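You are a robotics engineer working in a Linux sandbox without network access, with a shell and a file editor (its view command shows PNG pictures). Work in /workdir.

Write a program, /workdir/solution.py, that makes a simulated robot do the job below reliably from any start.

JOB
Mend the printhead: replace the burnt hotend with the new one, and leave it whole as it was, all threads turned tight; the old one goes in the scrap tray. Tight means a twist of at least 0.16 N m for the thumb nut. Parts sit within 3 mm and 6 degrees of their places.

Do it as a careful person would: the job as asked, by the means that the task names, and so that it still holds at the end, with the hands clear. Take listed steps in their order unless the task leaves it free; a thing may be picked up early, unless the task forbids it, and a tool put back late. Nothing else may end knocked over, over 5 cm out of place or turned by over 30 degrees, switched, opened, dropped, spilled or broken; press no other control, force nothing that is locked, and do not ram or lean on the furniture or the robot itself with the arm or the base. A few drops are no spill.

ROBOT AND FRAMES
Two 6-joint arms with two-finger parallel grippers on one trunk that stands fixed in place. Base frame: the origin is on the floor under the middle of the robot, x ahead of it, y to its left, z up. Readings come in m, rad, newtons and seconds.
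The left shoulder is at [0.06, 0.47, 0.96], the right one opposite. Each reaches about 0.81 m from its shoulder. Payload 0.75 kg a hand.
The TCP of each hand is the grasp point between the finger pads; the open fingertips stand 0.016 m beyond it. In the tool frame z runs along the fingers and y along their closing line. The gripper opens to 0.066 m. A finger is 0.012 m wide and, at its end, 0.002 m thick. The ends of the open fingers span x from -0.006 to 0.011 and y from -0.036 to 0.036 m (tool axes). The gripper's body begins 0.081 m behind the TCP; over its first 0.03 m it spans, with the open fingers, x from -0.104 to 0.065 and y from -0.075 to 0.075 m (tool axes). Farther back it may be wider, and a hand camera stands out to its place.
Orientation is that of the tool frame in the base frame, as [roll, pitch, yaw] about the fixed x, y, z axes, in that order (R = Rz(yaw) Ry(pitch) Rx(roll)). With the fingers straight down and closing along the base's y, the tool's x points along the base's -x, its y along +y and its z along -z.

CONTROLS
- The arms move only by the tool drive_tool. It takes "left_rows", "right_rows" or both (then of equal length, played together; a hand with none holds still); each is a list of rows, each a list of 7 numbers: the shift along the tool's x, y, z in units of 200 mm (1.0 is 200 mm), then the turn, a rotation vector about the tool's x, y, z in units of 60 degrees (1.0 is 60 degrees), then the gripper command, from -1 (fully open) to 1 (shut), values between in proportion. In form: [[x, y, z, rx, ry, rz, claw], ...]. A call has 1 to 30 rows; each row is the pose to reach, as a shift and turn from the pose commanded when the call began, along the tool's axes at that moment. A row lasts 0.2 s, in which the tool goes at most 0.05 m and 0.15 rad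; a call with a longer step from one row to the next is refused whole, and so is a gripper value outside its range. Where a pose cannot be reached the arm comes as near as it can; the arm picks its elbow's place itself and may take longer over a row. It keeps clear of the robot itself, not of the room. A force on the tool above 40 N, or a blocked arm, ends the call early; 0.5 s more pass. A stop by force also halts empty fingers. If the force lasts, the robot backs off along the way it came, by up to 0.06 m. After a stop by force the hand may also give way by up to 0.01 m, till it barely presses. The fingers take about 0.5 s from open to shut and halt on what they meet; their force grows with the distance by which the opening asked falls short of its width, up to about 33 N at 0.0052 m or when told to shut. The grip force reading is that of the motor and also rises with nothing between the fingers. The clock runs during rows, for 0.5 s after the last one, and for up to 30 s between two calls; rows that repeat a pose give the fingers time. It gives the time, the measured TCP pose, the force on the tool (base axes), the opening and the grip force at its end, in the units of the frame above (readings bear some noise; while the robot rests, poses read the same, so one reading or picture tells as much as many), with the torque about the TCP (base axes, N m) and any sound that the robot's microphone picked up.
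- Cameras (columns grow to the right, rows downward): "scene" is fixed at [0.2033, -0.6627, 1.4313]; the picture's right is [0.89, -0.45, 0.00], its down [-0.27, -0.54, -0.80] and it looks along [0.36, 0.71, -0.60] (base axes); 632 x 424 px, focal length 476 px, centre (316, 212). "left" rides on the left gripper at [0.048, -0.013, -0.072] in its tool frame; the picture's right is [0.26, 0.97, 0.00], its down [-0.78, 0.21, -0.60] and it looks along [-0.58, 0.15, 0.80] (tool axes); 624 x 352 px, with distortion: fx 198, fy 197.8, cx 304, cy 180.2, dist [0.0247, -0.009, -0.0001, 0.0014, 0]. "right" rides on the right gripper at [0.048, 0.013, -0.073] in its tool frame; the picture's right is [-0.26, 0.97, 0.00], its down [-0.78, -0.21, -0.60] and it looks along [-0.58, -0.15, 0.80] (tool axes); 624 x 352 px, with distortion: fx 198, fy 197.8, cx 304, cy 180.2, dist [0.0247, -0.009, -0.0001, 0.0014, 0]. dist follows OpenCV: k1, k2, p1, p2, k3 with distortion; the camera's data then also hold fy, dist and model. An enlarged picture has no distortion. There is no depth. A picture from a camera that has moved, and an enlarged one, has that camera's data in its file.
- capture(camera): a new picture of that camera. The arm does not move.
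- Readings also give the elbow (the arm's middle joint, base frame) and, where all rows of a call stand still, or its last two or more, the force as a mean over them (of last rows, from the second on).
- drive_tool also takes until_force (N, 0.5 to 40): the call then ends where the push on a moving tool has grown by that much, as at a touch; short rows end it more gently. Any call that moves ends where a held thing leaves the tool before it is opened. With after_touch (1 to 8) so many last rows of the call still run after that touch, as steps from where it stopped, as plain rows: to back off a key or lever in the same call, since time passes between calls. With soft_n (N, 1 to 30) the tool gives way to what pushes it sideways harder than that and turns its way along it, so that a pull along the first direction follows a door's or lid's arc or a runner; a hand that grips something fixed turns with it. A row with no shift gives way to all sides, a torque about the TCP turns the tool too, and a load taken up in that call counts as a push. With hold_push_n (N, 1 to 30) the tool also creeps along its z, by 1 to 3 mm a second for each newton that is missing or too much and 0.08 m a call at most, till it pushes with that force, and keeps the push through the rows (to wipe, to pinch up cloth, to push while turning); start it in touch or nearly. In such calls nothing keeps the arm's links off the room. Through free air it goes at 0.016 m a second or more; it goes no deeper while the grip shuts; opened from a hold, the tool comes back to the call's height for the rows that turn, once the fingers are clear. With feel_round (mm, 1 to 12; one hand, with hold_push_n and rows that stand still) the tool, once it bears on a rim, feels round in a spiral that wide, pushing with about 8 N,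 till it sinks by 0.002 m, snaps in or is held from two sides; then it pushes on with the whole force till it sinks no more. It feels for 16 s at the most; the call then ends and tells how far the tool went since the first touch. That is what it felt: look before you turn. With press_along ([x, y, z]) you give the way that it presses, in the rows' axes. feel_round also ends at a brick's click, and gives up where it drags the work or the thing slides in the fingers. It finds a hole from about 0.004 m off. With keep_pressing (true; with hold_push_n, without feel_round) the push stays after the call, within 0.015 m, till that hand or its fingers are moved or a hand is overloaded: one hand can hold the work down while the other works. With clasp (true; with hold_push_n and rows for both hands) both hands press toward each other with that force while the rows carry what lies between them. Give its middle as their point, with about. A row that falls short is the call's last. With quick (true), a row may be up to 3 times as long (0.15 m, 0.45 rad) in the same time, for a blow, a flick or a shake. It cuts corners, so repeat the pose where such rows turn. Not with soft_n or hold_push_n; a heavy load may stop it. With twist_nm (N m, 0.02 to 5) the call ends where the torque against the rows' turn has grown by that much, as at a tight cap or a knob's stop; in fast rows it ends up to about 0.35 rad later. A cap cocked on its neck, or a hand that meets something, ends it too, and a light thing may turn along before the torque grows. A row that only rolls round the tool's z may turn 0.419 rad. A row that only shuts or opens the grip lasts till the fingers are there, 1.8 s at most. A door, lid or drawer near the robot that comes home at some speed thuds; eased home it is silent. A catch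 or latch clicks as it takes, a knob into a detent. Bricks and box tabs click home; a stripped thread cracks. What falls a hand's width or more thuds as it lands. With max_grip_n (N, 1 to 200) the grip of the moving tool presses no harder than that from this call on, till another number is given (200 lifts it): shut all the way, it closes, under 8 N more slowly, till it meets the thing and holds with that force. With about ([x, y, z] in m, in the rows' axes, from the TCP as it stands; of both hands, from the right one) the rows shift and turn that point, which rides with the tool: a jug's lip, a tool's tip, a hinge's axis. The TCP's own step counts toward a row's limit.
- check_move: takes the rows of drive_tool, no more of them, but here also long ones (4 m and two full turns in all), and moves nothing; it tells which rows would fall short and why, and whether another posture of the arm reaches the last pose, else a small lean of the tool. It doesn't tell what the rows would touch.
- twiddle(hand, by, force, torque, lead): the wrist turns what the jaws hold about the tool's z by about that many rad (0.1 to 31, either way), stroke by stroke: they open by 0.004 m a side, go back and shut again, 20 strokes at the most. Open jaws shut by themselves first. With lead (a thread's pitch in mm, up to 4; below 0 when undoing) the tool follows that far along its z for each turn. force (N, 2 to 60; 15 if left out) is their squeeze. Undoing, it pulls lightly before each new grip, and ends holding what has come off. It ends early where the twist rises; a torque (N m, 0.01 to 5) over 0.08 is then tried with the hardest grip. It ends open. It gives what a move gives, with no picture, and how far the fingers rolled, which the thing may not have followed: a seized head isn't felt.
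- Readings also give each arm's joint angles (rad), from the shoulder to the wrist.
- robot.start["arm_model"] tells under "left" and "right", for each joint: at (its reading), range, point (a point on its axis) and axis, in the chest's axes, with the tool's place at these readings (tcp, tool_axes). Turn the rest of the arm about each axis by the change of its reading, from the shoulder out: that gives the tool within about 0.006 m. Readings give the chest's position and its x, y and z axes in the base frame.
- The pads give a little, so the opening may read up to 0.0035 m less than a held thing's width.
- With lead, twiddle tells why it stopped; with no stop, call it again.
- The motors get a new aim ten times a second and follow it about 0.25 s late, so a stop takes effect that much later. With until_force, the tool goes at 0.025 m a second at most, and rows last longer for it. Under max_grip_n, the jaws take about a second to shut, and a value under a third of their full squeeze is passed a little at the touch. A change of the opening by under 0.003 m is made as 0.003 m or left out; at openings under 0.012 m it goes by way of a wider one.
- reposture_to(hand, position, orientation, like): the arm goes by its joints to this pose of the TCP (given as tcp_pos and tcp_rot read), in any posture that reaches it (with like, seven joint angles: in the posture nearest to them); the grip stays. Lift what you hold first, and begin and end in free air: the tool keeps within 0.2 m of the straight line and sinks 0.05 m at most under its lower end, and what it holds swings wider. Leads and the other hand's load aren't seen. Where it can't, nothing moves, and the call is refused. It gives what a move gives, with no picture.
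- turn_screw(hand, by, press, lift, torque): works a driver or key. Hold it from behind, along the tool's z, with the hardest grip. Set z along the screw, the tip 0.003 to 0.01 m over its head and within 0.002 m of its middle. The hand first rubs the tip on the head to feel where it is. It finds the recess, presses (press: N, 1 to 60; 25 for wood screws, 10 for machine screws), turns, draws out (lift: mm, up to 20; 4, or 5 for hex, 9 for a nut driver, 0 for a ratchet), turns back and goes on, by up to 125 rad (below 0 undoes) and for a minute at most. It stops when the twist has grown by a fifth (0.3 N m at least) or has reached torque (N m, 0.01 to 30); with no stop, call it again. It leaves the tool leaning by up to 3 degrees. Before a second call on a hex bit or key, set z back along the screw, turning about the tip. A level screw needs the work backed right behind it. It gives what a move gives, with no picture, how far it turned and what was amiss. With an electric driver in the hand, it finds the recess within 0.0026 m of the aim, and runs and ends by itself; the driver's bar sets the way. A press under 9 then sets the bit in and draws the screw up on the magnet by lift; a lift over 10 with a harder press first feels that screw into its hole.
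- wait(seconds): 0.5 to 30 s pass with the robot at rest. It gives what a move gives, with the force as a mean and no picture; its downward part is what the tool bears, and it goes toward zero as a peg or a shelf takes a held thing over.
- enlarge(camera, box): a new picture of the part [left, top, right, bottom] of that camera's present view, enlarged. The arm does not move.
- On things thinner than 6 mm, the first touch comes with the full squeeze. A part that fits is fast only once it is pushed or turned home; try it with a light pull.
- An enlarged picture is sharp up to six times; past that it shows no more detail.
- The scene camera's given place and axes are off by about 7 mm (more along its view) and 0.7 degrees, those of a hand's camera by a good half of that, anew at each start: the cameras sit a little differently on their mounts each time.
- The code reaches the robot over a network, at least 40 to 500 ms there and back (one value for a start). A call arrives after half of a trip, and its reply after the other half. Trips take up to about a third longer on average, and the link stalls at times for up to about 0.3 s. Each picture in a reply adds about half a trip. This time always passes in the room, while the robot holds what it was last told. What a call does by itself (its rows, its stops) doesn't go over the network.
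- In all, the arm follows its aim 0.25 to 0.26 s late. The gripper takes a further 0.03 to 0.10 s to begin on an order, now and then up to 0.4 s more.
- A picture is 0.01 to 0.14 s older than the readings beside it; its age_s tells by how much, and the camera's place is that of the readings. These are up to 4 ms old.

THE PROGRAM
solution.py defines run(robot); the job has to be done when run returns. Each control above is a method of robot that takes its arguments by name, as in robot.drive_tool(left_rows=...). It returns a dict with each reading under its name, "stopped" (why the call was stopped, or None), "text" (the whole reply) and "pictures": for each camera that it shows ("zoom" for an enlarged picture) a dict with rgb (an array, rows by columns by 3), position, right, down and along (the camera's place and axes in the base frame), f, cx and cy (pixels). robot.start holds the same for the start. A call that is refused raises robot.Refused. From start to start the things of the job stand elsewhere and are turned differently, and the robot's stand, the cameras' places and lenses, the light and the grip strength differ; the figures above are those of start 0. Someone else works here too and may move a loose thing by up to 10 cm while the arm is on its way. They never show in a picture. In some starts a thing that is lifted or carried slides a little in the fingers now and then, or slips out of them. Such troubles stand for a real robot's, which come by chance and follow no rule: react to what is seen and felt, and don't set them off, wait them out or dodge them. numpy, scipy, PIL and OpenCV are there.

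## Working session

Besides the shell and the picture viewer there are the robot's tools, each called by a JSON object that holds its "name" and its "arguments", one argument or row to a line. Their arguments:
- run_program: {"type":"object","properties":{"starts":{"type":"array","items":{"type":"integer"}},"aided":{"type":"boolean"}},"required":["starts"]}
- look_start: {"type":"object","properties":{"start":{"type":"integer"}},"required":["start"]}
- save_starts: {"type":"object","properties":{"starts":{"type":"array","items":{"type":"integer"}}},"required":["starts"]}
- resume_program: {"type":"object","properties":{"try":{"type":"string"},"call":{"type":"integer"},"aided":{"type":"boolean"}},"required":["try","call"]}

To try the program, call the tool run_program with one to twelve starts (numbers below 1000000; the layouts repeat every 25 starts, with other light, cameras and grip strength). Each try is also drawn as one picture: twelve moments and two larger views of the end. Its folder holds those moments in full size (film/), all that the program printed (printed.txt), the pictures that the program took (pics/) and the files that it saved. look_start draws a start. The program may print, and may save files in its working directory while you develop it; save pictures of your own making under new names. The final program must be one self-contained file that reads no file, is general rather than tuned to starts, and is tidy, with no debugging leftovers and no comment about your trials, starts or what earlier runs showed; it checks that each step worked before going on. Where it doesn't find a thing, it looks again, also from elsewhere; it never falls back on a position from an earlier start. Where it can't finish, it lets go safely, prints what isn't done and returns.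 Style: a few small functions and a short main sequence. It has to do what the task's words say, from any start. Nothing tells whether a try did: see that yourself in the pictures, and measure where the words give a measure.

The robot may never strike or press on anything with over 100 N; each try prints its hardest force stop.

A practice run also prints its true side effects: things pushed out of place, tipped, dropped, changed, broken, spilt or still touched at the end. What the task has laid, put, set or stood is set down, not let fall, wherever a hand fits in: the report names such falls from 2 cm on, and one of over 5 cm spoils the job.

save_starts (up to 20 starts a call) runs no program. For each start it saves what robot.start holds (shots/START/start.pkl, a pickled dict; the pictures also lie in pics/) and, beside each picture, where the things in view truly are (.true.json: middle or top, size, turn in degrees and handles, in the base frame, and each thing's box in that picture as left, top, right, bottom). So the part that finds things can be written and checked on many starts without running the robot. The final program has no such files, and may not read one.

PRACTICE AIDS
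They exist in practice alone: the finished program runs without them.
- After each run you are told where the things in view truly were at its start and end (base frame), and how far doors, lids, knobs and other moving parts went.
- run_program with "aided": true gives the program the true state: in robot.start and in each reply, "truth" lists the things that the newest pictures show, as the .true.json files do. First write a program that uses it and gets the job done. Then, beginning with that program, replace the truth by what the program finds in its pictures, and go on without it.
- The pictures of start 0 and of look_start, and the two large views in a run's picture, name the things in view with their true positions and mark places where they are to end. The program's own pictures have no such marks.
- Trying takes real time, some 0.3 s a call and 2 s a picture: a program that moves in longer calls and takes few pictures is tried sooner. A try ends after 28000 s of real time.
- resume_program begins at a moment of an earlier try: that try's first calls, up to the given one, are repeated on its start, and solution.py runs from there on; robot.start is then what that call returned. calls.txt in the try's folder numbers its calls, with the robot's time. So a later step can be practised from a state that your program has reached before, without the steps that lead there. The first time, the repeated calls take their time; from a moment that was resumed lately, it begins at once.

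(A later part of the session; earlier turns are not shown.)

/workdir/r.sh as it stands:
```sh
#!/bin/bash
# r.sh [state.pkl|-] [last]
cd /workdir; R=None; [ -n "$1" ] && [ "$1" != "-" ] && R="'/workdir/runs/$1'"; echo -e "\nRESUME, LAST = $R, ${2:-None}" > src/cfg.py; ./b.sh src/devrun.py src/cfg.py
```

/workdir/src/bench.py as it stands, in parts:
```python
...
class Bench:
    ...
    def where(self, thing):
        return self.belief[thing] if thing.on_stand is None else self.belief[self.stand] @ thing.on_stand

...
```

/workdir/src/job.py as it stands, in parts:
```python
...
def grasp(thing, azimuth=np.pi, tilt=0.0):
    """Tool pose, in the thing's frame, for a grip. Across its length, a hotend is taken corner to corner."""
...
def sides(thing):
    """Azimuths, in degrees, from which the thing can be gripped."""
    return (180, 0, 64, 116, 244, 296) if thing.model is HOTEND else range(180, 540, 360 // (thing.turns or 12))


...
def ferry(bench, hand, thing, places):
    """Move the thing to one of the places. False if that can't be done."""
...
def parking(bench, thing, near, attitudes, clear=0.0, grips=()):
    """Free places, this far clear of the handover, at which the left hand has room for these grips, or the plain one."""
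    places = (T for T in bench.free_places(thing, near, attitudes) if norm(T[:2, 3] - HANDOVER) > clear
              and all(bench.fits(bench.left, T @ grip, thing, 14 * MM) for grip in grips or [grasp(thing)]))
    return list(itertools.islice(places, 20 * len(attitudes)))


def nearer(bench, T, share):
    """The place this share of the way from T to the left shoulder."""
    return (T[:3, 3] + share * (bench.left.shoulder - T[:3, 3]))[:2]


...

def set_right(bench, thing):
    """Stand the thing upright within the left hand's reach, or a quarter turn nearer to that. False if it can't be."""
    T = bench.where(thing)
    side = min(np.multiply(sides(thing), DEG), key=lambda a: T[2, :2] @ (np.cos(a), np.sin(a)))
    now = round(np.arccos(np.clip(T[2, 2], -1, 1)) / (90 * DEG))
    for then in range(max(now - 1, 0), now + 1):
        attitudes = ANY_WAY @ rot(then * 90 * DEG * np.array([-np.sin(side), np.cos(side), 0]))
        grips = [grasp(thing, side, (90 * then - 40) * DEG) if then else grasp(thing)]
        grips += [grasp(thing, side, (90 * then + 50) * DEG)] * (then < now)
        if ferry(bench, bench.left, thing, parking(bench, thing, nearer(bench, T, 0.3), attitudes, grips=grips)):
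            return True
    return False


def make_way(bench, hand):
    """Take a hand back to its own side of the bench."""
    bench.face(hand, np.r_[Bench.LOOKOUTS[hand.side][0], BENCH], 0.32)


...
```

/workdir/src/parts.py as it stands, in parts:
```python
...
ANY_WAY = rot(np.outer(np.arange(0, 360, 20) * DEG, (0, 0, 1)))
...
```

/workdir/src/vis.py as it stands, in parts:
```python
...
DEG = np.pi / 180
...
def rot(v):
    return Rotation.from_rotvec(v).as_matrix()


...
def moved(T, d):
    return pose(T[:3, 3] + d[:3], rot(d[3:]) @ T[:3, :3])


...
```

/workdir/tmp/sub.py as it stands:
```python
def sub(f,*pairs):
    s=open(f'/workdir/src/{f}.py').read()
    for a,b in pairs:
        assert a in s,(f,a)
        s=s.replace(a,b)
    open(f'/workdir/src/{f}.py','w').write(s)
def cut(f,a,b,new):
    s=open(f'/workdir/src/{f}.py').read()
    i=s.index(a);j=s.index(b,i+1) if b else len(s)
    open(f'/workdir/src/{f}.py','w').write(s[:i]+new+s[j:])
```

```bash
cd /workdir; PYTHONPATH=tmp python3 - <<'E'
from sub import *
cut('job',"def set_right(","def make_way(",'''def set_right(bench, thing):
    """Stand the thing upright within the left hand's reach, or get a step nearer to that. False if it can't be moved.

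    A grip that leans 40 degrees at the start and 50 at the end tips it by a quarter turn. Where the arm
    cannot lean so, the thing is first laid where it can."""
    T = bench.where(thing)
    side = min(np.multiply(sides(thing), DEG), key=lambda a: T[2, :2] @ (np.cos(a), np.sin(a)))
    now = 90 * round(np.arccos(np.clip(T[2, 2], -1, 1)) / (90 * DEG))
    for then in [now - 90, now] if now else [0]:
        attitudes = ANY_WAY @ rot(then * DEG * np.array([-np.sin(side), np.cos(side), 0]))
        grips = [grasp(thing, side, (now - 40) * DEG)] if now else []
        grips.append(grasp(thing, side, then * DEG) if then else grasp(thing))
        if ferry(bench, bench.left, thing, parking(bench, thing, nearer(bench, T, 0.3), attitudes, grips=grips)):
            return True
    return False


''')
E
./r.sh -; cd tmp; (OMP_NUM_THREADS=1 timeout 570 python3 fz2.py 1 0 7 > f1.txt 2>&1 &  OMP_NUM_THREADS=1 timeout 570 python3 fz2.py 2 16 21 > f2.txt 2>&1; wait); cut -c1-170 f1.txt f2.txt
```

```text
0 thumb nut 180 [61. 27.] ok 180@[61, 27] 90@[46, 11] 90@[43, 18] 53s
0 thumb nut 90 [41. 45.] ok 90@[41, 45] 90@[43, 53] 37s
0 fan guard 180 [59. 36.] ok 180@[59, 36] 180@[49, 9] 90@[49, 9] 90@[52, 20] 49s
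0 fan guard 90 [59. 42.] ok 90@[59, 42] 90@[46, 54] 21s
0 fan 180 [48. 25.] ok 180@[48, 25] 90@[45, 21] 18s
0 fan 90 [63. 45.] ok 90@[63, 45] 90@[47, 54] 24s
0 air duct 180 [62. 31.] ok 180@[62, 31] 180@[48, 10] 90@[48, 10] 90@[48, 10] 56s
0 air duct 90 [56. 23.] ok 90@[56, 23] 90@[48, 10] 29s
7 thumb nut 180 [50. 34.] ok 180@[50, 34] 180@[43, 37] 90@[47, 15] 90@[43, 32] 84s
7 thumb nut 90 [67. 35.] ok 90@[67, 35] 90@[45, 38] 35s
7 fan guard 180 [67. 24.] ok 180@[67, 24] 180@[46, 48] 90@[46, 47] 90@[46, 47] 38s
7 fan guard 90 [72. 33.] ok 90@[72, 33] 90@[50, 41] 17s
7 fan 180 [51. 21.] ok 180@[51, 21] 180@[45, 25] 90@[45, 27] 90@[45, 29] 44s
7 fan 90 [48. 23.] ok 90@[48, 23] 90@[45, 29] 21s
16 thumb nut 180 [55. 29.] ok 180@[55, 29] 90@[47, 10] 90@[43, 21] 47s
16 thumb nut 90 [67. 45.] ok 90@[67, 45] 13s
16 fan guard 180 [41. 28.] ok 180@[41, 28] 180@[50, 8] 90@[50, 8] 90@[46, 20] 37s
16 fan guard 90 [64. 45.] ok 90@[64, 45] 90@[48, 53] 16s
16 fan 180 [65. 50.] ok 180@[65, 50] 90@[46, 26] 90@[45, 28] 34s
16 fan 90 [43. 43.] ok 90@[43, 43] 90@[45, 28] 24s
16 air duct 180 [67. 31.] ok 180@[67, 31] 180@[46, 18] 90@[49, 9] 90@[45, 20] 47s
16 air duct 90 [55. 26.] ok 90@[55, 26] 90@[45, 20] 24s
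21 thumb nut 180 [71. 38.] ok 180@[71, 38] 90@[46, 4] 90@[43, 17] 53s
21 thumb nut 90 [52. 14.] ok 90@[52, 14] 90@[43, 18] 41s
21 fan guard 180 [47. 16.] ok 180@[47, 16] 180@[49, 9] 90@[49, 9] 90@[49, 9] 48s
21 fan guard 90 [44. 18.] ok 90@[44, 18] 6s
21 fan 180 [45. 20.] ok 180@[45, 20] 180@[45, 22] 90@[45, 24] 90@[45, 27] 54s
21 fan 90 [67. 16.] TROUBLE rake fan 15s
21 air duct 180 [70. 38.] ok 180@[70, 38] 180@[45, 43] 90@[45, 47] 90@[45, 47] 54s
21 air duct 90 [73. 32.] TROUBLE rake air duct 17s
```

```bash
cd /workdir; ls; cat b.sh r.sh; wc -l src/*.py; cat src/x17.py; cat src/devrun.py
```

```text
b.sh
pics
r.sh
runs
shots
solution.py
src
src_v1
src_v2
src_v3
src_v4
src_v5
src_v6
src_v7
src_v8
start0
tmp
#!/bin/bash
cd /workdir; cat src/vis.py src/est.py src/parts.py src/hand.py src/bench.py src/job.py "$@" > solution.py; python3 -c "import solution"
#!/bin/bash
# r.sh [state.pkl|-] [last]
cd /workdir; R=None; [ -n "$1" ] && [ "$1" != "-" ] && R="'/workdir/runs/$1'"; echo -e "\nRESUME, LAST = $R, ${2:-None}" > src/cfg.py; ./b.sh src/devrun.py src/cfg.py
   325 src/bench.py
     2 src/cfg.py
    70 src/dev.py
   195 src/devrun.py
    93 src/est.py
   344 src/hand.py
   557 src/job.py
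   116 src/parts.py
   329 src/vis.py
    24 src/x1.py
    32 src/x10.py
    35 src/x11.py
    36 src/x12.py
    23 src/x13.py
    26 src/x14.py
    25 src/x15.py
    25 src/x16.py
    49 src/x17.py
    23 src/x2.py
    27 src/x3.py
    16 src/x4.py
    25 src/x5.py
    37 src/x6.py
    34 src/x7.py
    41 src/x8.py
    33 src/x9.py
  2542 total


DROPPED, RNG = set(), None
_tv = Bench.travel
def _t(self, hand, T):
    global RNG
    RNG = RNG or np.random.default_rng(int(abs(hand.robot.start['left_wrist_force'][0] * 1e4 + hand.robot.start['left_tcp_pos'][0] * 1e5)) + SEED)
    part = hand.held
    if part and hand is self.left and self.stand.known:
        a, b = hand.load, T @ hand.grip
        S = inv(self.belief[self.stand])
        ts = [t for t in np.linspace(0, 1, 40) if (lambda p: -0.065 < p[0] < 0.085 and abs(p[1]) < 0.048)(apply(S, a[:3, 3] + t * (b - a)[:3, 3]))]
        key = part, ts[:1] == [0]
        if ts and norm((b - a)[:2, 3]) > 0.05 and key not in DROPPED:
            DROPPED.add(key)
            if RNG.random() < CHANCE.get(part.name, 0.5):
                t = RNG.choice(ts[1:] or ts); way = gap(hand.tool, T)
                P = moved(hand.tool, way * t); P[2, 3] = hand.tool[2, 3] - a[2, 3] + BENCH + 0.094
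                _tv(self, hand, P)
                at = (S @ hand.load)[:3, 3]
                hand.claw = -1.0; hand.send([hand.aim] * 2)
                hand.move(pose(way[:3] * (1, 1, 0) / norm(way[:2]) * 0.025) @ hand.tool)
                ts = truth(hand.robot, part.name)
                print('  DROP', hand.robot.n, part.name, 'from', (at * 1e3).round(), 'to', *[((apply(S, t['centre']) * 1e3).round(), t['tilt']) for t in ts], 'stand', [(t['centre'], t['yaw']) for t in truth(hand.robot, 'stand')])
                raise Stopped('DROPPED')
    _tv(self, hand, T)
Bench.travel = _t
_rm = Bench.rummage
def _r2(self, hand, part, turn):
    t0 = time.process_time()
    r = _rm(self, hand, part, turn); print('  rummage', hand.robot.n, part.name, r, round(time.process_time() - t0, 1)); return r
Bench.rummage = _r2
_sv2 = Bench.survey
def _s2(self, hand, thing):
    with open(f'sur_{hand.robot.n + 1}.pkl', 'wb') as f: Pk(f).dump((hand.robot.n, (self, dict(part=self.things.index(thing), truth=hand.robot.truth))))
    return _sv2(self, hand, thing)
Bench.survey = _s2
def attempt(bench, step, *args):
    for left in range(4, -1, -1):
        try:
            return step(bench, *args)
        except Trouble as trouble:
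            for hand in (bench.left, bench.right):
                with contextlib.suppress(Trouble):
                    recover(bench, hand)
            if not left or 'nowhere' in str(trouble):
                raise
            print(f'Trying again: {trouble}.')
SEED, CHANCE = 0, {'thumb nut': 0.4}


import os, pickle, sys, time, traceback
np.set_printoptions(precision=2, suppress=True, linewidth=200)
FITS = []
import builtins
def print(*a, **k):
    with open('log.txt', 'a') as f: builtins.print(*a, file=f)


class Spy:
    def __init__(s, robot, n=0):
        s.r, s.n, s.start, s.Refused, s.truth, s.log = robot, n, robot.start, robot.Refused, robot.start.get('truth'), []

    time = 0

    def __getattr__(s, name):
        if name.startswith('__'): raise AttributeError(name)
        def call(**k):
            s.n += 1
            r = getattr(s.r, name)(**k)
            s.truth = r.get('truth') or s.truth; s.time = r.get('time') or s.time
            for p in r.get('pictures', {}).values(): p['call'] = s.n
            s.log.append((s.n, name, k, {a: b for a, b in r.items() if a != 'pictures'}))
            if name != 'enlarge': s.last = r
            odd = [l for l in r['text'].split('\n') if not l.startswith(('time', 'left_', 'right_', 'chest', 'left joints', 'right joints', 'pictures', 'truth'))]
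            odd = [l for l in odd if not l.startswith('stops so far')]
            if name != 'enlarge' and odd: print('  #', s.n, odd)
            return r
        return call


_pi = Picture.__init__
def _init(self, data):
    _pi(self, data); self.call = data.get('call', 0); self.data = {k: v for k, v in data.items() if k != 'rgb'}
Picture.__init__ = _init
NAMES = {id(v): k for k, v in list(globals().items()) if isinstance(v, Model)}
NAMES.update({id(v): f'F{k}' for k, v in FINGERS.items()})
_loc = Picture.locate
def _locate(self, group, prior, cov, others=(), **k):
    T, c, m = _loc(self, group, prior, cov, others, **k)
    FITS.append(dict(call=self.call, data=self.data, group=[(NAMES[id(a)], A) for a, A in group], prior=prior, cov=cov, T=T, post=c, match=m,
                     others=[(NAMES[id(a)], A, g) for a, A, g in others]))
    return T, c, m
Picture.locate = _locate


def dump(spy):
    pickle.dump(FITS, open('fits.pkl', 'wb')); pickle.dump(spy.log, open('log.pkl', 'wb'))


class Pk(pickle.Pickler):
    def persistent_id(s, o):
        if isinstance(o, Model): return NAMES[id(o)]
        if isinstance(o, Spy): return 'spy'
        if isinstance(o, type) and o.__module__ == __name__: return o.__name__
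        return None


def checkpoint(state, spy, tag):
    with open(f'state_{tag}.pkl', 'wb') as f: Pk(f).dump((spy.n, state))
    print(f'== checkpoint {tag} call {spy.n} time {spy.time} cpu {time.process_time():.0f}', time.strftime('%T'))


def restore(path, spy):
    class Up(pickle.Unpickler):
        def persistent_load(s, k):
            return spy if k == 'spy' else FINGERS[int(k[1:])] if k in ('F1', 'F-1') else globals()[k]
    spy.n, state = Up(open(path, 'rb')).load()
    return state


def err(hand, T):
    d = gap(T, hand.tool)
    return np.r_[d[:3] * 1000, d[3:] / DEG]


def run(robot):
    spy = Spy(robot)
    try: main(spy)
    except Exception as e:
        print(traceback.format_exc()); builtins.print('CRASH', spy.n, repr(e))
    finally: dump(spy)


def truth(robot, name):
    return [t for t in robot.truth or [] if name.split()[-1] in t['name'] and (name.split()[-1] not in ('fan', 'hotend') or t['name'].endswith(name))]


def report(robot, bench, thing):
    T = bench.where(thing)
    c = apply(T, (0.01 * (thing is bench.stand), 0, thing.height / 2))
    ts = sorted(truth(robot, thing.name), key=lambda t: norm(np.array(t.get('centre', t.get('top'))) - c))
    print('   ', thing.name, 'at', c * 1000, round(yaw_of(T) / DEG, 1), '| true', *[(t.get('centre', t.get('top')), t['yaw'], t.get('tilt')) for t in ts[:1]])


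_match = Bench.match
def _m(self, hand, picture, thing, start=None):
    ok = _match(self, hand, picture, thing, start); f = FITS[-1]
    d = gap(f['prior'], f['T']); R = hand.camera[:3, :3]
    print(f"  match {hand.robot.n} {thing.name} {f['match']:.2f}", R @ d[:3] * 1000, R @ d[3:] / DEG, f'f={picture.f[0]:.0f}')
    return ok
Bench.match = _m
_cl = Hand.check_load
def _c(self):
    g = self.grip; ok = _cl(self); d = gap(g, self.grip)
    print(f"  load {self.robot.n} {self.held.name} {max(f['match'] for f in FITS[-3:] if f['call'] == self.robot.n):.2f}", d[:3] * 1000, d[3:] / DEG, 'open', self.opening)
    return ok
Hand.check_load = _c
_sv = Bench.survey
def _s(self, hand, thing):
    spots = _sv(self, hand, thing); print('  survey', hand.robot.n, thing.name, [(p * 1000).round() for p in spots]); return spots
Bench.survey = _s
SHOTS = []


def shoot(hand, points, tag):
    pic = hand.photo(points)
    SHOTS.append(dict(tag=tag, call=pic.call, data=pic.data, camera=hand.camera, tool=hand.tool, opening=hand.opening, mount=hand.belief[hand.mount], truth=hand.robot.truth))
    pickle.dump(SHOTS, open('shots.pkl', 'wb'))
    return pic


def refresh(bench, robot):
    for h in (bench.left, bench.right): h.shoulder = h.chain.point[0]
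    for t, f in zip(bench.things, Bench(Dummy(robot)).things):
        for k in ('model', 'colour', 'patch', 'turns', 'seat', 'width', 'hold', 'rise', 'tumble'): setattr(t, k, getattr(f, k))


class Dummy:
    def __init__(s, robot): s.start = pickle.load(open('/workdir/shots/0/start.pkl', 'rb'))


def traced(name):
    f = globals()[name]
    def g(bench, hand, *a, **k):
        print(f'> {name} call {hand.robot.n} t={hand.robot.time}', hand.side, *[x.name for x in a if isinstance(x, Thing)])
        r = f(bench, hand, *a, **k)
        if name == 'sight': print('    on stand', gap(hand.held.home, inv(bench.belief[bench.stand]) @ hand.load) * [1e3, 1e3, 1e3, 1 / DEG, 1 / DEG, 1 / DEG], 'F', hand.reply[hand.side + '_wrist_force'])
        if name == 'wring': print('    wring', r, [(l[3]['left_wrist_torque'][2]) for l in hand.robot.log[-13:] if l[1] == 'drive_tool'])
        return r
    globals()[name] = g
for _n in ('pick_up', 'rake', 'set_down', 'sight', 'wring', 'do_up', 'undo', 'seat', 'recover'): traced(_n)
_in = Bench.inspect
def _i(self, hand, picture, part, near, cov):
    r = _in(self, hand, picture, part, near, cov)
    print(f"  inspect {hand.robot.n} {part.name} {FITS[-1]['match']:.2f}", None if r is None else gap(part.home, r) * [1e3, 1e3, 1e3, 1 / DEG, 1 / DEG, 1 / DEG]); return r
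Bench.inspect = _i
_rc = Bench.recognise
def _r(self, hand, thing, spot, *h):
    r = _rc(self, hand, thing, spot, *h); print('  recognise', hand.robot.n, thing.name, (spot * 1000).round(), r, r and round(np.arccos(min(1, self.belief[thing][2, 2])) / DEG), [(t.get('centre'), t.get('tilt')) for t in truth(hand.robot, thing.name)]); return r
Bench.recognise = _r


def main(robot):
    if RESUME:
        bench, first = restore(RESUME, robot); refresh(bench, robot)
    else:
        bench, first = Bench(robot), 0
    for k, (step, *args) in list(enumerate(plan(bench)))[first:LAST]:
        print(f'=== {k} {step.__name__}', *[a.name for a in args])
        attempt(bench, step, *args)
        for a in args: report(robot, bench, a)
        checkpoint((bench, k + 1), robot, k + 1)
    for hand in (bench.left, bench.right): let_go(bench, hand)
    builtins.print('DONE', robot.n, robot.time)


_fo = Hand.follow
def _f(self, joints, free=True):
    q0, sag, play = self.q.copy(), self.sag.copy(), self.play.copy()
    _fo(self, joints, free)
    d = gap(self.chain.forward(joints[-1])[0] @ pose((0, 0, TIP)), self.chain.forward(self.q)[0] @ pose((0, 0, TIP)))
    with open('moves.txt', 'a') as f:
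        builtins.print(self.robot.n, self.side[0], len(joints), int(free), 'go', np.round((joints[-1] - q0) * 1e3).astype(int), 'short', np.round((joints[-1] - self.q) * 1e3).astype(int),
                       'mm', (d[:3] * 1e3).round(1), 'sag', np.round(sag * 1e3).astype(int), 'play', np.round(play * 1e3).astype(int), file=f)
Hand.follow = _f


_dip = Hand.dip
def _d(self, T, point, depth):
    def land():
        step, J = self.steps_to(T, point); m = apply(self.tool, point) - apply(T, point)
        return (m - J[:, 1] * m[2] / J[2, 1])[:2] * 1e3, m * 1e3
    a = land(); q0 = self.q.copy(); r = _dip(self, T, point, depth); b = land()
    print('  dip', self.robot.n, self.held.name, 'before', a[0], 'h', round(a[1][2], 1), 'after', b[0], b[1], 'dq', ((self.q - q0) * 1e3).round(1), 'excess', round((self.aim - self.q - self.sag - self.play)[1] * 1e3))
    return r
Hand.dip = _d


_jg = Hand.jiggle
def _j(self):
    a = self.tool; q0 = self.q.copy(); _jg(self)
    print('  jiggle', self.robot.n, self.held.name, gap(a, self.tool)[:3] * 1e3, 'dq', ((self.q - q0) * 1e3).round(1))
Hand.jiggle = _j
```

```bash
cd /workdir; cat src/job.py
```

```text
# ---------------------------------------------------------------- taking and setting down

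def span(thing):
    return Hand.STROKE if thing.turns else 2 * thing.width * MM


def grasp(thing, azimuth=np.pi, tilt=0.0):
    """Tool pose, in the thing's frame, for a grip. Across its length, a hotend is taken corner to corner."""
    across = thing.model is HOTEND and abs(np.sin(azimuth)) > 0.7
    hold = np.array((-8.5, 0, 16) if across else thing.hold, float)
    hold += (6 * np.sin(tilt) * np.cos(azimuth), 6 * np.sin(tilt) * np.sin(azimuth), 4 - 4 * np.cos(tilt))
    hold[2] = min(hold[2], thing.height / MM - 2.5)
    return pose(hold * MM, pointing(azimuth, tilt)) @ pose((-PAD if thing.turns or tilt else 0, 0, -TIP))


def sides(thing):
    """Azimuths, in degrees, from which the thing can be gripped."""
    return (180, 0, 64, 116, 244, 296) if thing.model is HOTEND else range(180, 540, 360 // (thing.turns or 12))


def grasps(hand, thing, T):
    """The grips that the thing allows at pose T, the most upright and square first."""
    options = itertools.product(range(0, 56 if thing.model is HOTEND else 181, 5), (0, 4, -4, 8, -8, 12, -12), sides(thing))
    grips = [(grasp(thing, (side + skew) * DEG, tilt * DEG), abs(skew) + 20 * (side % 30 > 0) + tilt / 100)
             for tilt, skew, side in options]
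    leans = [np.arccos(np.clip(-T[2, :3] @ grip[:3, 2], -1, 1)) / DEG for grip, _ in grips]
    for k in sorted(range(len(grips)), key=lambda k: leans[k] + grips[k][1]):
        fingers = [(model, grips[k][0] @ A) for model, A in hand.fingers(span(thing))]
        if leans[k] < 57 and not touching(fingers, [(thing.model, pose())], 2.5 * MM):
            yield grips[k][0]


def clearance(thing, T, grip):
    """How far the fingertips reach below the top of the thing at pose T."""
    return apply(T, thing.model.corners)[:, 2].max() - apply(T @ grip, (PAD, 0, TIP))[2]


def reach_round(bench, hand, thing, grip):
    """Bring the open fingers down on both sides of the thing."""
    hand.spread_to(span(thing))
    clear = clearance(thing, bench.where(thing), grip)
    bench.travel(hand, raised(bench.where(thing) @ grip, clear + 20 * MM))
    bench.look(hand, thing)
    hand.move(raised(bench.where(thing) @ grip, clear + 4 * MM), pace=0.012)
    bench.look(hand, thing)
    hand.trim(raised(bench.where(thing) @ grip, clear + 4 * MM), 1.5 * MM)
    hand.move(bench.where(thing) @ grip, pace=0.008)
    hand.trim(bench.where(thing) @ grip, 0.7 * MM)


def pull(hand, lift):
    """Raise the hand by lift, pulling harder if what it holds sits fast."""
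    start = hand.tool
    for more in (0, 10, 20, 30):
        hand.move(raised(start, lift + more * MM), pace=0.008, free=False)
        if hand.tool[2, 3] > start[2, 3] + lift - 6 * MM:
            return
    raise Trouble(f'the {hand.held.name} does not come off')


def pick_up(bench, hand, thing, grip):
    """Take the thing and lift it clear of the bench, or of the guides on the stand."""
    reach_round(bench, hand, thing, grip)
    if thing.on_stand is not None and thing in bench.nuts and lift_of(thing) < THREAD + 3 * MM:
        undo(bench, hand, thing)
    hand.shut()
    T, carrier = bench.where(thing), bench.carrier(thing)
    bench.lose(thing, T)
    if not hand.grips(thing):
        raise Trouble(f'the fingers did not close on the {thing.name}')
    free = BENCH + thing.rise * MM - T[2, 3] if carrier is bench.stand else 0
    hand.hold(thing, grip @ pose(apply(inv(T @ grip), hand.tool[:3, 3]) * (1, 0, 1)))
    pull(hand, max(free, 0) + 10 * MM)
    if carrier is bench.stand:
        bench.nudged(carrier)
        bench.look(hand, carrier)
    hand.check_load()


def set_down(bench, hand, T):
    """Stand the held thing at pose T and let go."""
    thing = hand.held
    bench.travel(hand, raised(T, 8 * MM) @ inv(hand.grip))
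    hand.check_load()
    hand.move(raised(T, -1.5 * MM) @ inv(hand.grip), pace=0.005, free=False)
    if hand.load[2, 3] > T[2, 3] + 5.5 * MM and not bench.is_taken(T[:2, 3]):
        bench.taken.append(T[:2, 3])
        hand.rise(20 * MM)
        raise Trouble(f'something lies where the {thing.name} was to go')
    bench.note(thing, pose((*hand.load[:2, 3], T[2, 3]), T[:3, :3]), 1.5, 2)
    clear = clearance(thing, T, inv(hand.grip))
    hand.open(hand.opening + 14 * MM)
    hand.rise(clear + 20 * MM)
    bench.look(hand, thing)


def first_place(bench, hand, thing, grip, places):
    """The first of the places that the hand can serve with this grip, or None."""
    return next((T for T in places if bench.fits(hand, T @ grip, thing, 10 * MM, bench.tray)), None)


def take_for(bench, hand, thing, places):
    """Pick the thing up with a grip that serves one of the places. False if none does."""
    if hand.held is not thing:
        T = bench.where(thing)
        grip = next((grip for margin in (3 * MM, -1 * MM) for grip in grasps(hand, thing, T)
                     if bench.fits(hand, T @ grip, thing, margin)
                     and first_place(bench, hand, thing, grip, places) is not None), None)
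        if grip is not None:
            pick_up(bench, hand, thing, grip)
    return hand.held is thing


def ferry(bench, hand, thing, places):
    """Move the thing to one of the places. False if that can't be done."""
    if not take_for(bench, hand, thing, places):
        return False
    T = first_place(bench, hand, thing, inv(hand.grip), places)
    set_down(bench, hand, below(bench, hand) if T is None else T)
    return T is not None


def below(bench, hand):
    """The nearest free place for the held thing as it hangs."""
    near, R = hand.load[:2, 3], hand.load[:3, :3]
    under = pose((*near, bench.mat.level(near) - (hand.held.model.corners @ R[2]).min()), R)
    places = itertools.islice(bench.free_places(hand.held, near, [R]), 200)
    T = first_place(bench, hand, hand.held, inv(hand.grip), places)
    return under if T is None else T


def parking(bench, thing, near, attitudes, clear=0.0, grips=()):
    """Free places, this far clear of the handover, at which the left hand has room for these grips, or the plain one."""
    places = (T for T in bench.free_places(thing, near, attitudes) if norm(T[:2, 3] - HANDOVER) > clear
              and all(bench.fits(bench.left, T @ grip, thing, 14 * MM) for grip in grips or [grasp(thing)]))
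    return list(itertools.islice(places, 20 * len(attitudes)))


def nearer(bench, T, share):
    """The place this share of the way from T to the left shoulder."""
    return (T[:3, 3] + share * (bench.left.shoulder - T[:3, 3]))[:2]


def beside_stand(bench, thing):
    stand = bench.belief[bench.stand]
    return parking(bench, thing, nearer(bench, stand, 0.12), [rot((0, 0, yaw_of(stand)))], 0.15)


def between_hands(bench, thing):
    """Places that both hands reach, with the thing pointing along the right arm."""
    way = HANDOVER - bench.right.shoulder[:2]
    return parking(bench, thing, HANDOVER, [rot((0, 0, np.arctan2(way[1], way[0]) + a)) for a in (np.pi, 0)])


def set_right(bench, thing):
    """Stand the thing upright within the left hand's reach, or get a step nearer to that. False if it can't be moved.

    A grip that leans 40 degrees at the start and 50 at the end tips it by a quarter turn. Where the arm
    cannot lean so, the thing is first laid where it can."""
    T = bench.where(thing)
    side = min(np.multiply(sides(thing), DEG), key=lambda a: T[2, :2] @ (np.cos(a), np.sin(a)))
    now = 90 * round(np.arccos(np.clip(T[2, 2], -1, 1)) / (90 * DEG))
    for then in [now - 90, now] if now else [0]:
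        attitudes = ANY_WAY @ rot(then * DEG * np.array([-np.sin(side), np.cos(side), 0]))
        grips = [grasp(thing, side, (now - 40) * DEG)] if now else []
        grips.append(grasp(thing, side, then * DEG) if then else grasp(thing))
        if ferry(bench, bench.left, thing, parking(bench, thing, nearer(bench, T, 0.3), attitudes, grips=grips)):
            return True
    return False


def make_way(bench, hand):
    """Take a hand back to its own side of the bench."""
    bench.face(hand, np.r_[Bench.LOOKOUTS[hand.side][0], BENCH], 0.32)


def easiest(hand, poses):
    """The first of the poses that leaves the elbow well bent, or else the one that bends it most."""
    def bend(T):
        q = hand.joints_for(T, 0.01)
        return 0 if q is None else min(q[2], 0.85)

    return max(poses, key=bend)


def scrape(hand, thing, T, goal):
    """Tool poses between which the shut fingertips, pressed on a thing at T, drag it towards a goal."""
    spots = apply(T, np.array([(-25, 0, 0), (9, 0, 0)] if thing.model is HOTEND else [thing.patch]) * MM)
    spot = np.r_[spots[np.argmin(norm(spots - hand.shoulder)), :2], apply(T, thing.model.corners)[:, 2].max() - 10 * MM]
    way = (goal - T[:3, 3]) * (1, 1, 0)
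    x, y, _ = spot - hand.shoulder
    return [easiest(hand, (pose(p, pointing(np.arctan2(y, x), tilt)) @ planar(0, 0, 0, np.pi / 2) @ pose((-PAD, 0, -TIP))
                           for tilt in np.arange(0, 56, 2.5) * DEG)) for p in (spot, spot + way / norm(way) * RAKE)]


def hook(hand, T, goal):
    """Tool poses between which one finger, behind the extruder, draws the stand at T towards a goal."""
    far = np.sign((T[:3, 3] - goal) @ T[:3, 1])
    start = easiest(hand, (T @ pose(np.array([57, 27 * far, 45]) * MM, rot((far * lean, 0, 0)) @ pointing(np.pi))
                           @ pose((-PAD, far * HOOK / 2, -TIP)) for lean in np.arange(0, 26, 2.5) * DEG))
    return start, pose(-far * RAKE * T[:3, 1]) @ start


def rake(bench, hand, thing, goal):
    """Drag a thing that can't be lifted some way towards a goal."""
    def path():
        return hook(hand, bench.where(thing), goal) if heavy else scrape(hand, thing, bench.where(thing), goal)

    heavy = thing is bench.stand
    hand.spread_to(HOOK)
    bench.travel(hand, raised(path()[0], 45 * MM))
    bench.look(hand, thing)
    start, end = path()
    hand.spread_to(HOOK * heavy)
    hand.move(raised(start, 20 * MM), pace=0.008)
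    hand.trim(raised(start, 20 * MM), 2 * MM)
    hand.move(start, end, raised(end, 50 * MM), pace=0.005, free=False)
    hand.open()
    bench.lose(thing, bench.where(thing))


def reach_stand(bench):
    """Find the stand and, if it has been put too far off, draw it in till the hand can work upright on it."""
    hand = bench.left
    for _ in range(6):
        if not bench.stand.known:
            bench.find(hand, bench.stand)
        if all(hand.reaches(raised(bench.belief[bench.stand] @ nut.home @ grasp(nut), 25 * MM)) for nut in bench.nuts):
            return
        if hand.held:
            ferry(bench, hand, hand.held, beside_stand(bench, hand.held))
        rake(bench, hand, bench.stand, hand.shoulder)
    raise Trouble('the stand is out of reach')


def trace(bench, thing):
    """See to it that the left hand knows where a thing is."""
    reach_stand(bench)
    if bench.left.held is not thing and not bench.carrier(thing).known:
        bench.find(bench.left, thing, first=3 * (thing.model is HOTEND))


def clear_round(bench, thing):
    """Move one of the loose parts that hem a thing in. False if none can be moved."""
    loose = [t for t in [*bench.covers, bench.new] if t is not thing and t.known and t.on_stand is None]
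    return any(ferry(bench, bench.left, t, beside_stand(bench, t)) for t in loose
               if touching([(t.model, bench.where(t))], [(thing.model, bench.where(thing))], 20 * MM))


def pass_across(bench, thing):
    """The right hand moves a thing towards the left one."""
    hand = bench.right
    make_way(bench, bench.left)
    if not hand.held:
        bench.find(hand, thing, first=1)
    if take_for(bench, hand, thing, parking(bench, thing, HANDOVER, ANY_WAY)):
        ferry(bench, hand, thing, parking(bench, thing, HANDOVER, ANY_WAY))
    else:
        rake(bench, hand, thing, hand.shoulder)
    make_way(bench, hand)
    bench.find(bench.left, thing)


def bring_near(bench, thing):
    """Get a thing to where the left hand can take it from above."""
    hand = bench.left
    for _ in range(8):
        if bench.right.held:
            pass_across(bench, thing)
        trace(bench, thing)
        T = bench.where(thing)
        free = not hand.held and T[2, 2] > 0.8 and not bench.leans_on_stand(thing)
        if thing.on_stand is not None or free and bench.fits(hand, T @ grasp(thing), thing, 3 * MM):
            return
        if set_right(bench, thing) or clear_round(bench, thing):
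            continue
        if T[1, 3] < 0:
            pass_across(bench, thing)
        else:
            room = (P[:3, 3] for P in parking(bench, thing, nearer(bench, T, 0.06), [rot((0, 0, yaw_of(T)))]))
            rake(bench, hand, thing, next((p for p in room if norm((p - T[:3, 3])[:2]) > 15 * MM), hand.shoulder))
    raise Trouble(f'the left hand cannot get hold of the {thing.name}')


# ---------------------------------------------------------------- the thumb nuts

def lift_of(part):
    """How far a part on the stand is above its seat."""
    return part.on_stand[2, 3] - part.home[2, 3]


def regrip(bench, hand, nut, roll):
    """Open the fingers, swing the wrist to this angle and centre it on the nut."""
    hand.spread_to(38 * MM)
    hand.roll(roll)
    bench.nudged(bench.stand, 1.2, 1)
    bench.look(hand, bench.stand)
    azimuth = yaw_of(inv(bench.where(nut)) @ hand.tool) + np.pi
    hand.trim(bench.where(nut) @ grasp(nut, azimuth), 1 * MM)


def stroke(bench, hand, nut, way, **options):
    """One swing of the wrist on the nut: way 1 undoes it, -1 does it up. False if it met a stop."""
    regrip(bench, hand, nut, -way * SWING)
    hand.claw = 1.0
    with contextlib.suppress(Stopped):
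        hand.roll(way * SWING, **options)
    turned = hand.q[5] + way * SWING
    nut.on_stand = raised(nut.home, np.clip(lift_of(nut) + PITCH * turned / (2 * np.pi), 0, THREAD))
    if not hand.grips(nut):
        bench.nudged(bench.stand, 5, 5)
        raise Trouble('the fingers lost the thumb nut')
    return not hand.reply['stopped']


def undo(bench, hand, nut):
    """Turn the nut till a light pull lifts it."""
    for count in range(16):
        stroke(bench, hand, nut, 1, max_grip_n=15 if count else 30)
        if lift_of(nut) > THREAD - 0.2 * MM:
            start = hand.tool
            hand.rise(5 * MM)
            if hand.tool[2, 3] - start[2, 3] > 2.5 * MM:
                nut.on_stand = raised(nut.on_stand, hand.tool[2, 3] - start[2, 3])
                return
            hand.move(start, free=False)
    raise Trouble('the thumb nut does not come off')


def wring(bench, hand, nut):
    """Turn on in small steps with the hardest grip; True once the twist shows the nut to be tight."""
    regrip(bench, hand, nut, 0.4)
    hand.shut(200)
    tight = 0
    for _ in range(12):
        hand.roll(hand.aim[5] - 0.05)
        if not hand.grips(nut):
            raise Trouble('the fingers lost the thumb nut')
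        tight += abs(hand.reply[hand.side + '_wrist_torque'][2]) > TWIST
        if tight == 2:
            return True
    return False


def do_up(bench, hand, nut):
    """Run the nut down its stud, the last turn slowly, and tighten it."""
    reach_round(bench, hand, nut, grasp(nut))
    for _ in range(14):
        step = 0.41 if lift_of(nut) > PITCH else 0.21
        if not stroke(bench, hand, nut, -1, step=step, max_grip_n=15, twist_nm=0.08) and wring(bench, hand, nut):
            return
    raise Trouble('the thumb nut does not get tight')


# ---------------------------------------------------------------- putting parts on

def sight(bench, hand):
    """Measure the held part and the stand; gives how far the part is from its seat."""
    hand.check_load()
    bench.look(hand, bench.stand)
    return (inv(bench.belief[bench.stand] @ hand.held.home) @ hand.load)[:3, 3]


def enter(bench, hand, part, above):
    """Bring the held part's foot into its guides; if it catches on them, lift it and aim anew."""
    entry = (part.rise - part.seat[2]) * MM
    bench.travel(hand, above(entry + 8 * MM))
    miss = sight(bench, hand)
    for _ in range(12):
        if not entry - 2 * MM < miss[2] < entry + 14 * MM or norm(miss[:2]) > 5 * MM:
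            hand.move(raised(hand.tool, max(entry + 6 * MM - miss[2], 0)), above(entry + 6 * MM), pace=0.008)
            sight(bench, hand)
        if hand.line_up(above(entry), hand.grip[:3, 3]):
            if hand.dip(above(entry), hand.grip[:3, 3], 7 * MM) < 3 * MM:
                hand.jiggle()
            bench.nudged(bench.stand, 0.4, 0.3)
        miss = sight(bench, hand)
        if miss[2] < entry - 2 * MM and norm(miss[:2]) < 2.2 * MM:
            return
    raise Trouble(f'the {part.name} does not go on')


def seat(bench, hand, part):
    """Put the held part in its place on the stand."""
    def above(dz):
        return bench.belief[bench.stand] @ pose((0, 0, dz)) @ part.home @ inv(hand.grip)

    rest = THREAD if part in bench.nuts else 0
    hand.snapped = False
    enter(bench, hand, part, above)
    part.on_stand = raised(part.home, rest)
    with contextlib.suppress(Stopped):
        hand.move(above(rest - 2 * MM), pace=0.005, free=False)
        for force in (12, 17, 22, 27, 32):
            if part is bench.duct and not hand.snapped:
                hand.press(force)
    bench.nudged(bench.stand)
    verify(bench, hand, part, rest)
    if part is bench.duct and not hand.snapped:
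        part.on_stand = raised(part.home, 3 * MM)
        raise Trouble('the air duct has not snapped in')


def verify(bench, hand, part, lift):
    """Let go, draw the hand up and see that the part sits in its place, this high over its seat."""
    guess, T = part.on_stand, bench.where(part)
    try:
        hand.open(span(part))
        bench.travel(hand, raised(T @ grasp(part), 40 * MM))
        picture = bench.look(hand, bench.stand)
    finally:
        bench.lose(part, T)
    part.on_stand = bench.inspect(hand, picture, part, guess, spread(np.array([0.4, 0.4, 2]), 1.5))
    if not sits(part, lift):
        raise Trouble(f'the {part.name} does not sit in its place')
    part.on_stand = raised(part.home, lift)


def sits(part, lift):
    if part.on_stand is None:
        return False
    d = gap(part.home, part.on_stand)
    return norm(d[:2]) < 2 * MM and d[2] < lift + 2.2 * MM and norm(d[3:6 if part.turns else 5]) < 4 * DEG


# ---------------------------------------------------------------- the steps

def get_ready(bench):
    """Learn how the cameras sit, and find the stand and the scrap tray."""
    for hand, thing in [(bench.right, bench.tray), (bench.left, bench.stand)]:
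        places = [(0.56, np.sign(hand.shoulder[1]) * 0.52), *Bench.LOOKOUTS[hand.side]]
        if not any(bench.face(hand, np.r_[place, BENCH], 0.28) and hand.calibrate() for place in places):
            raise Trouble(f'the {hand.side} camera does not show the fingertips')
        bench.find(hand, thing)
        for turn in (-0.8, 1.2):
            bench.revisit(hand, thing, 0.22, turn)
        make_way(bench, hand)
    bench.find(bench.left, bench.new, first=3)


def take_off(bench, part):
    """Take a part off the stand and leave it on the bench."""
    hand = bench.left
    trace(bench, part)
    if not hand.held and bench.leans_on_stand(part):
        bring_near(bench, part)
    if part.on_stand is not None:
        pick_up(bench, hand, part, grasp(part))
    if hand.held:
        ferry(bench, hand, part, between_hands(bench, part) if part is bench.old else beside_stand(bench, part))


def scrap(bench, old):
    """The right hand lays the burnt hotend in the tray."""
    def places():
        return [bench.belief[bench.tray] @ pose((0, 0, 4 * MM), R) @ pose((7 * MM, 0, 0)) for R in ANY_WAY]

    def in_tray():
        middle = apply(inv(bench.belief[bench.tray]) @ bench.where(old), (-7 * MM, 0, 0))
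        return not hand.held and np.abs(middle[:2]).max() < 35 * MM

    hand = bench.right
    make_way(bench, bench.left)
    if not bench.tray.known:
        bench.find(hand, bench.tray)
    if not hand.held:
        bench.find(hand, old, first=1)
    if not in_tray() and take_for(bench, hand, old, places()):
        bench.revisit(hand, bench.tray, 0.28)
        ferry(bench, hand, old, places())
        bench.revisit(hand, bench.tray, 0.28)
    elif not in_tray():
        make_way(bench, hand)
        bench.find(bench.left, old)
        ferry(bench, bench.left, old, between_hands(bench, old))
    if not in_tray():
        raise Trouble('the burnt hotend is not in the tray')
    make_way(bench, hand)


def put_on(bench, part):
    hand = bench.left
    trace(bench, part)
    if sits(part, THREAD if part in bench.nuts else 0):
        return
    if not hand.held:
        bring_near(bench, part)
        pick_up(bench, hand, part, grasp(part))
    seat(bench, hand, part)


def tighten(bench, nut):
    put_on(bench, nut)
    do_up(bench, bench.left, nut)
    nut.on_stand = nut.home
    verify(bench, bench.left, nut, 0)


def recover(bench, hand):
    """After trouble: note what the fingers have lost, and draw an empty hand up."""
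    if hand.held and not hand.grips(hand.held):
        bench.lose(hand.held, hand.load)
        hand.held = None
    if not hand.held and hand.opening > 10 * MM:
        hand.open(hand.opening + 12 * MM)
    if not (hand.held and bench.stand.known) and hand.tool[2, 3] < BENCH + 0.13:
        hand.rise(BENCH + 0.14 - hand.tool[2, 3])
    if not hand.held:
        hand.open()


def attempt(bench, step, *args):
    """Do a step, beginning it afresh after trouble."""
    for left in range(5, -1, -1):
        try:
            return step(bench, *args)
        except Trouble as trouble:
            for hand in (bench.left, bench.right):
                with contextlib.suppress(Trouble):
                    recover(bench, hand)
            if not left:
                raise
            print(f'Trying again: {trouble}.')


def plan(bench):
    return ([(get_ready,)]
            + [(take_off, part) for part in [*bench.covers, bench.old]] + [(scrap, bench.old)]
            + [(put_on, part) for part in [bench.new, bench.duct, bench.clamp, bench.fan, bench.guard]]
            + [(tighten, nut) for nut in bench.nuts])


def let_go(bench, hand):
    """Set down what a hand still holds, and draw it clear."""
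    with contextlib.suppress(Trouble):
        if hand.held:
            set_down(bench, hand, below(bench, hand))
    with contextlib.suppress(Trouble):
        make_way(bench, hand)


def run(robot):
    bench = Bench(robot)
    steps = plan(bench)
    try:
        while steps:
            attempt(bench, *steps[0])
            del steps[0]
        print('The printhead is mended.')
    except Trouble as trouble:
        print(f'Giving up: {trouble}. Not done:')
        for step, *things in steps:
            print(' ', step.__name__.replace('_', ' '), *(thing.name for thing in things))
    for hand in (bench.left, bench.right):
        let_go(bench, hand)
```

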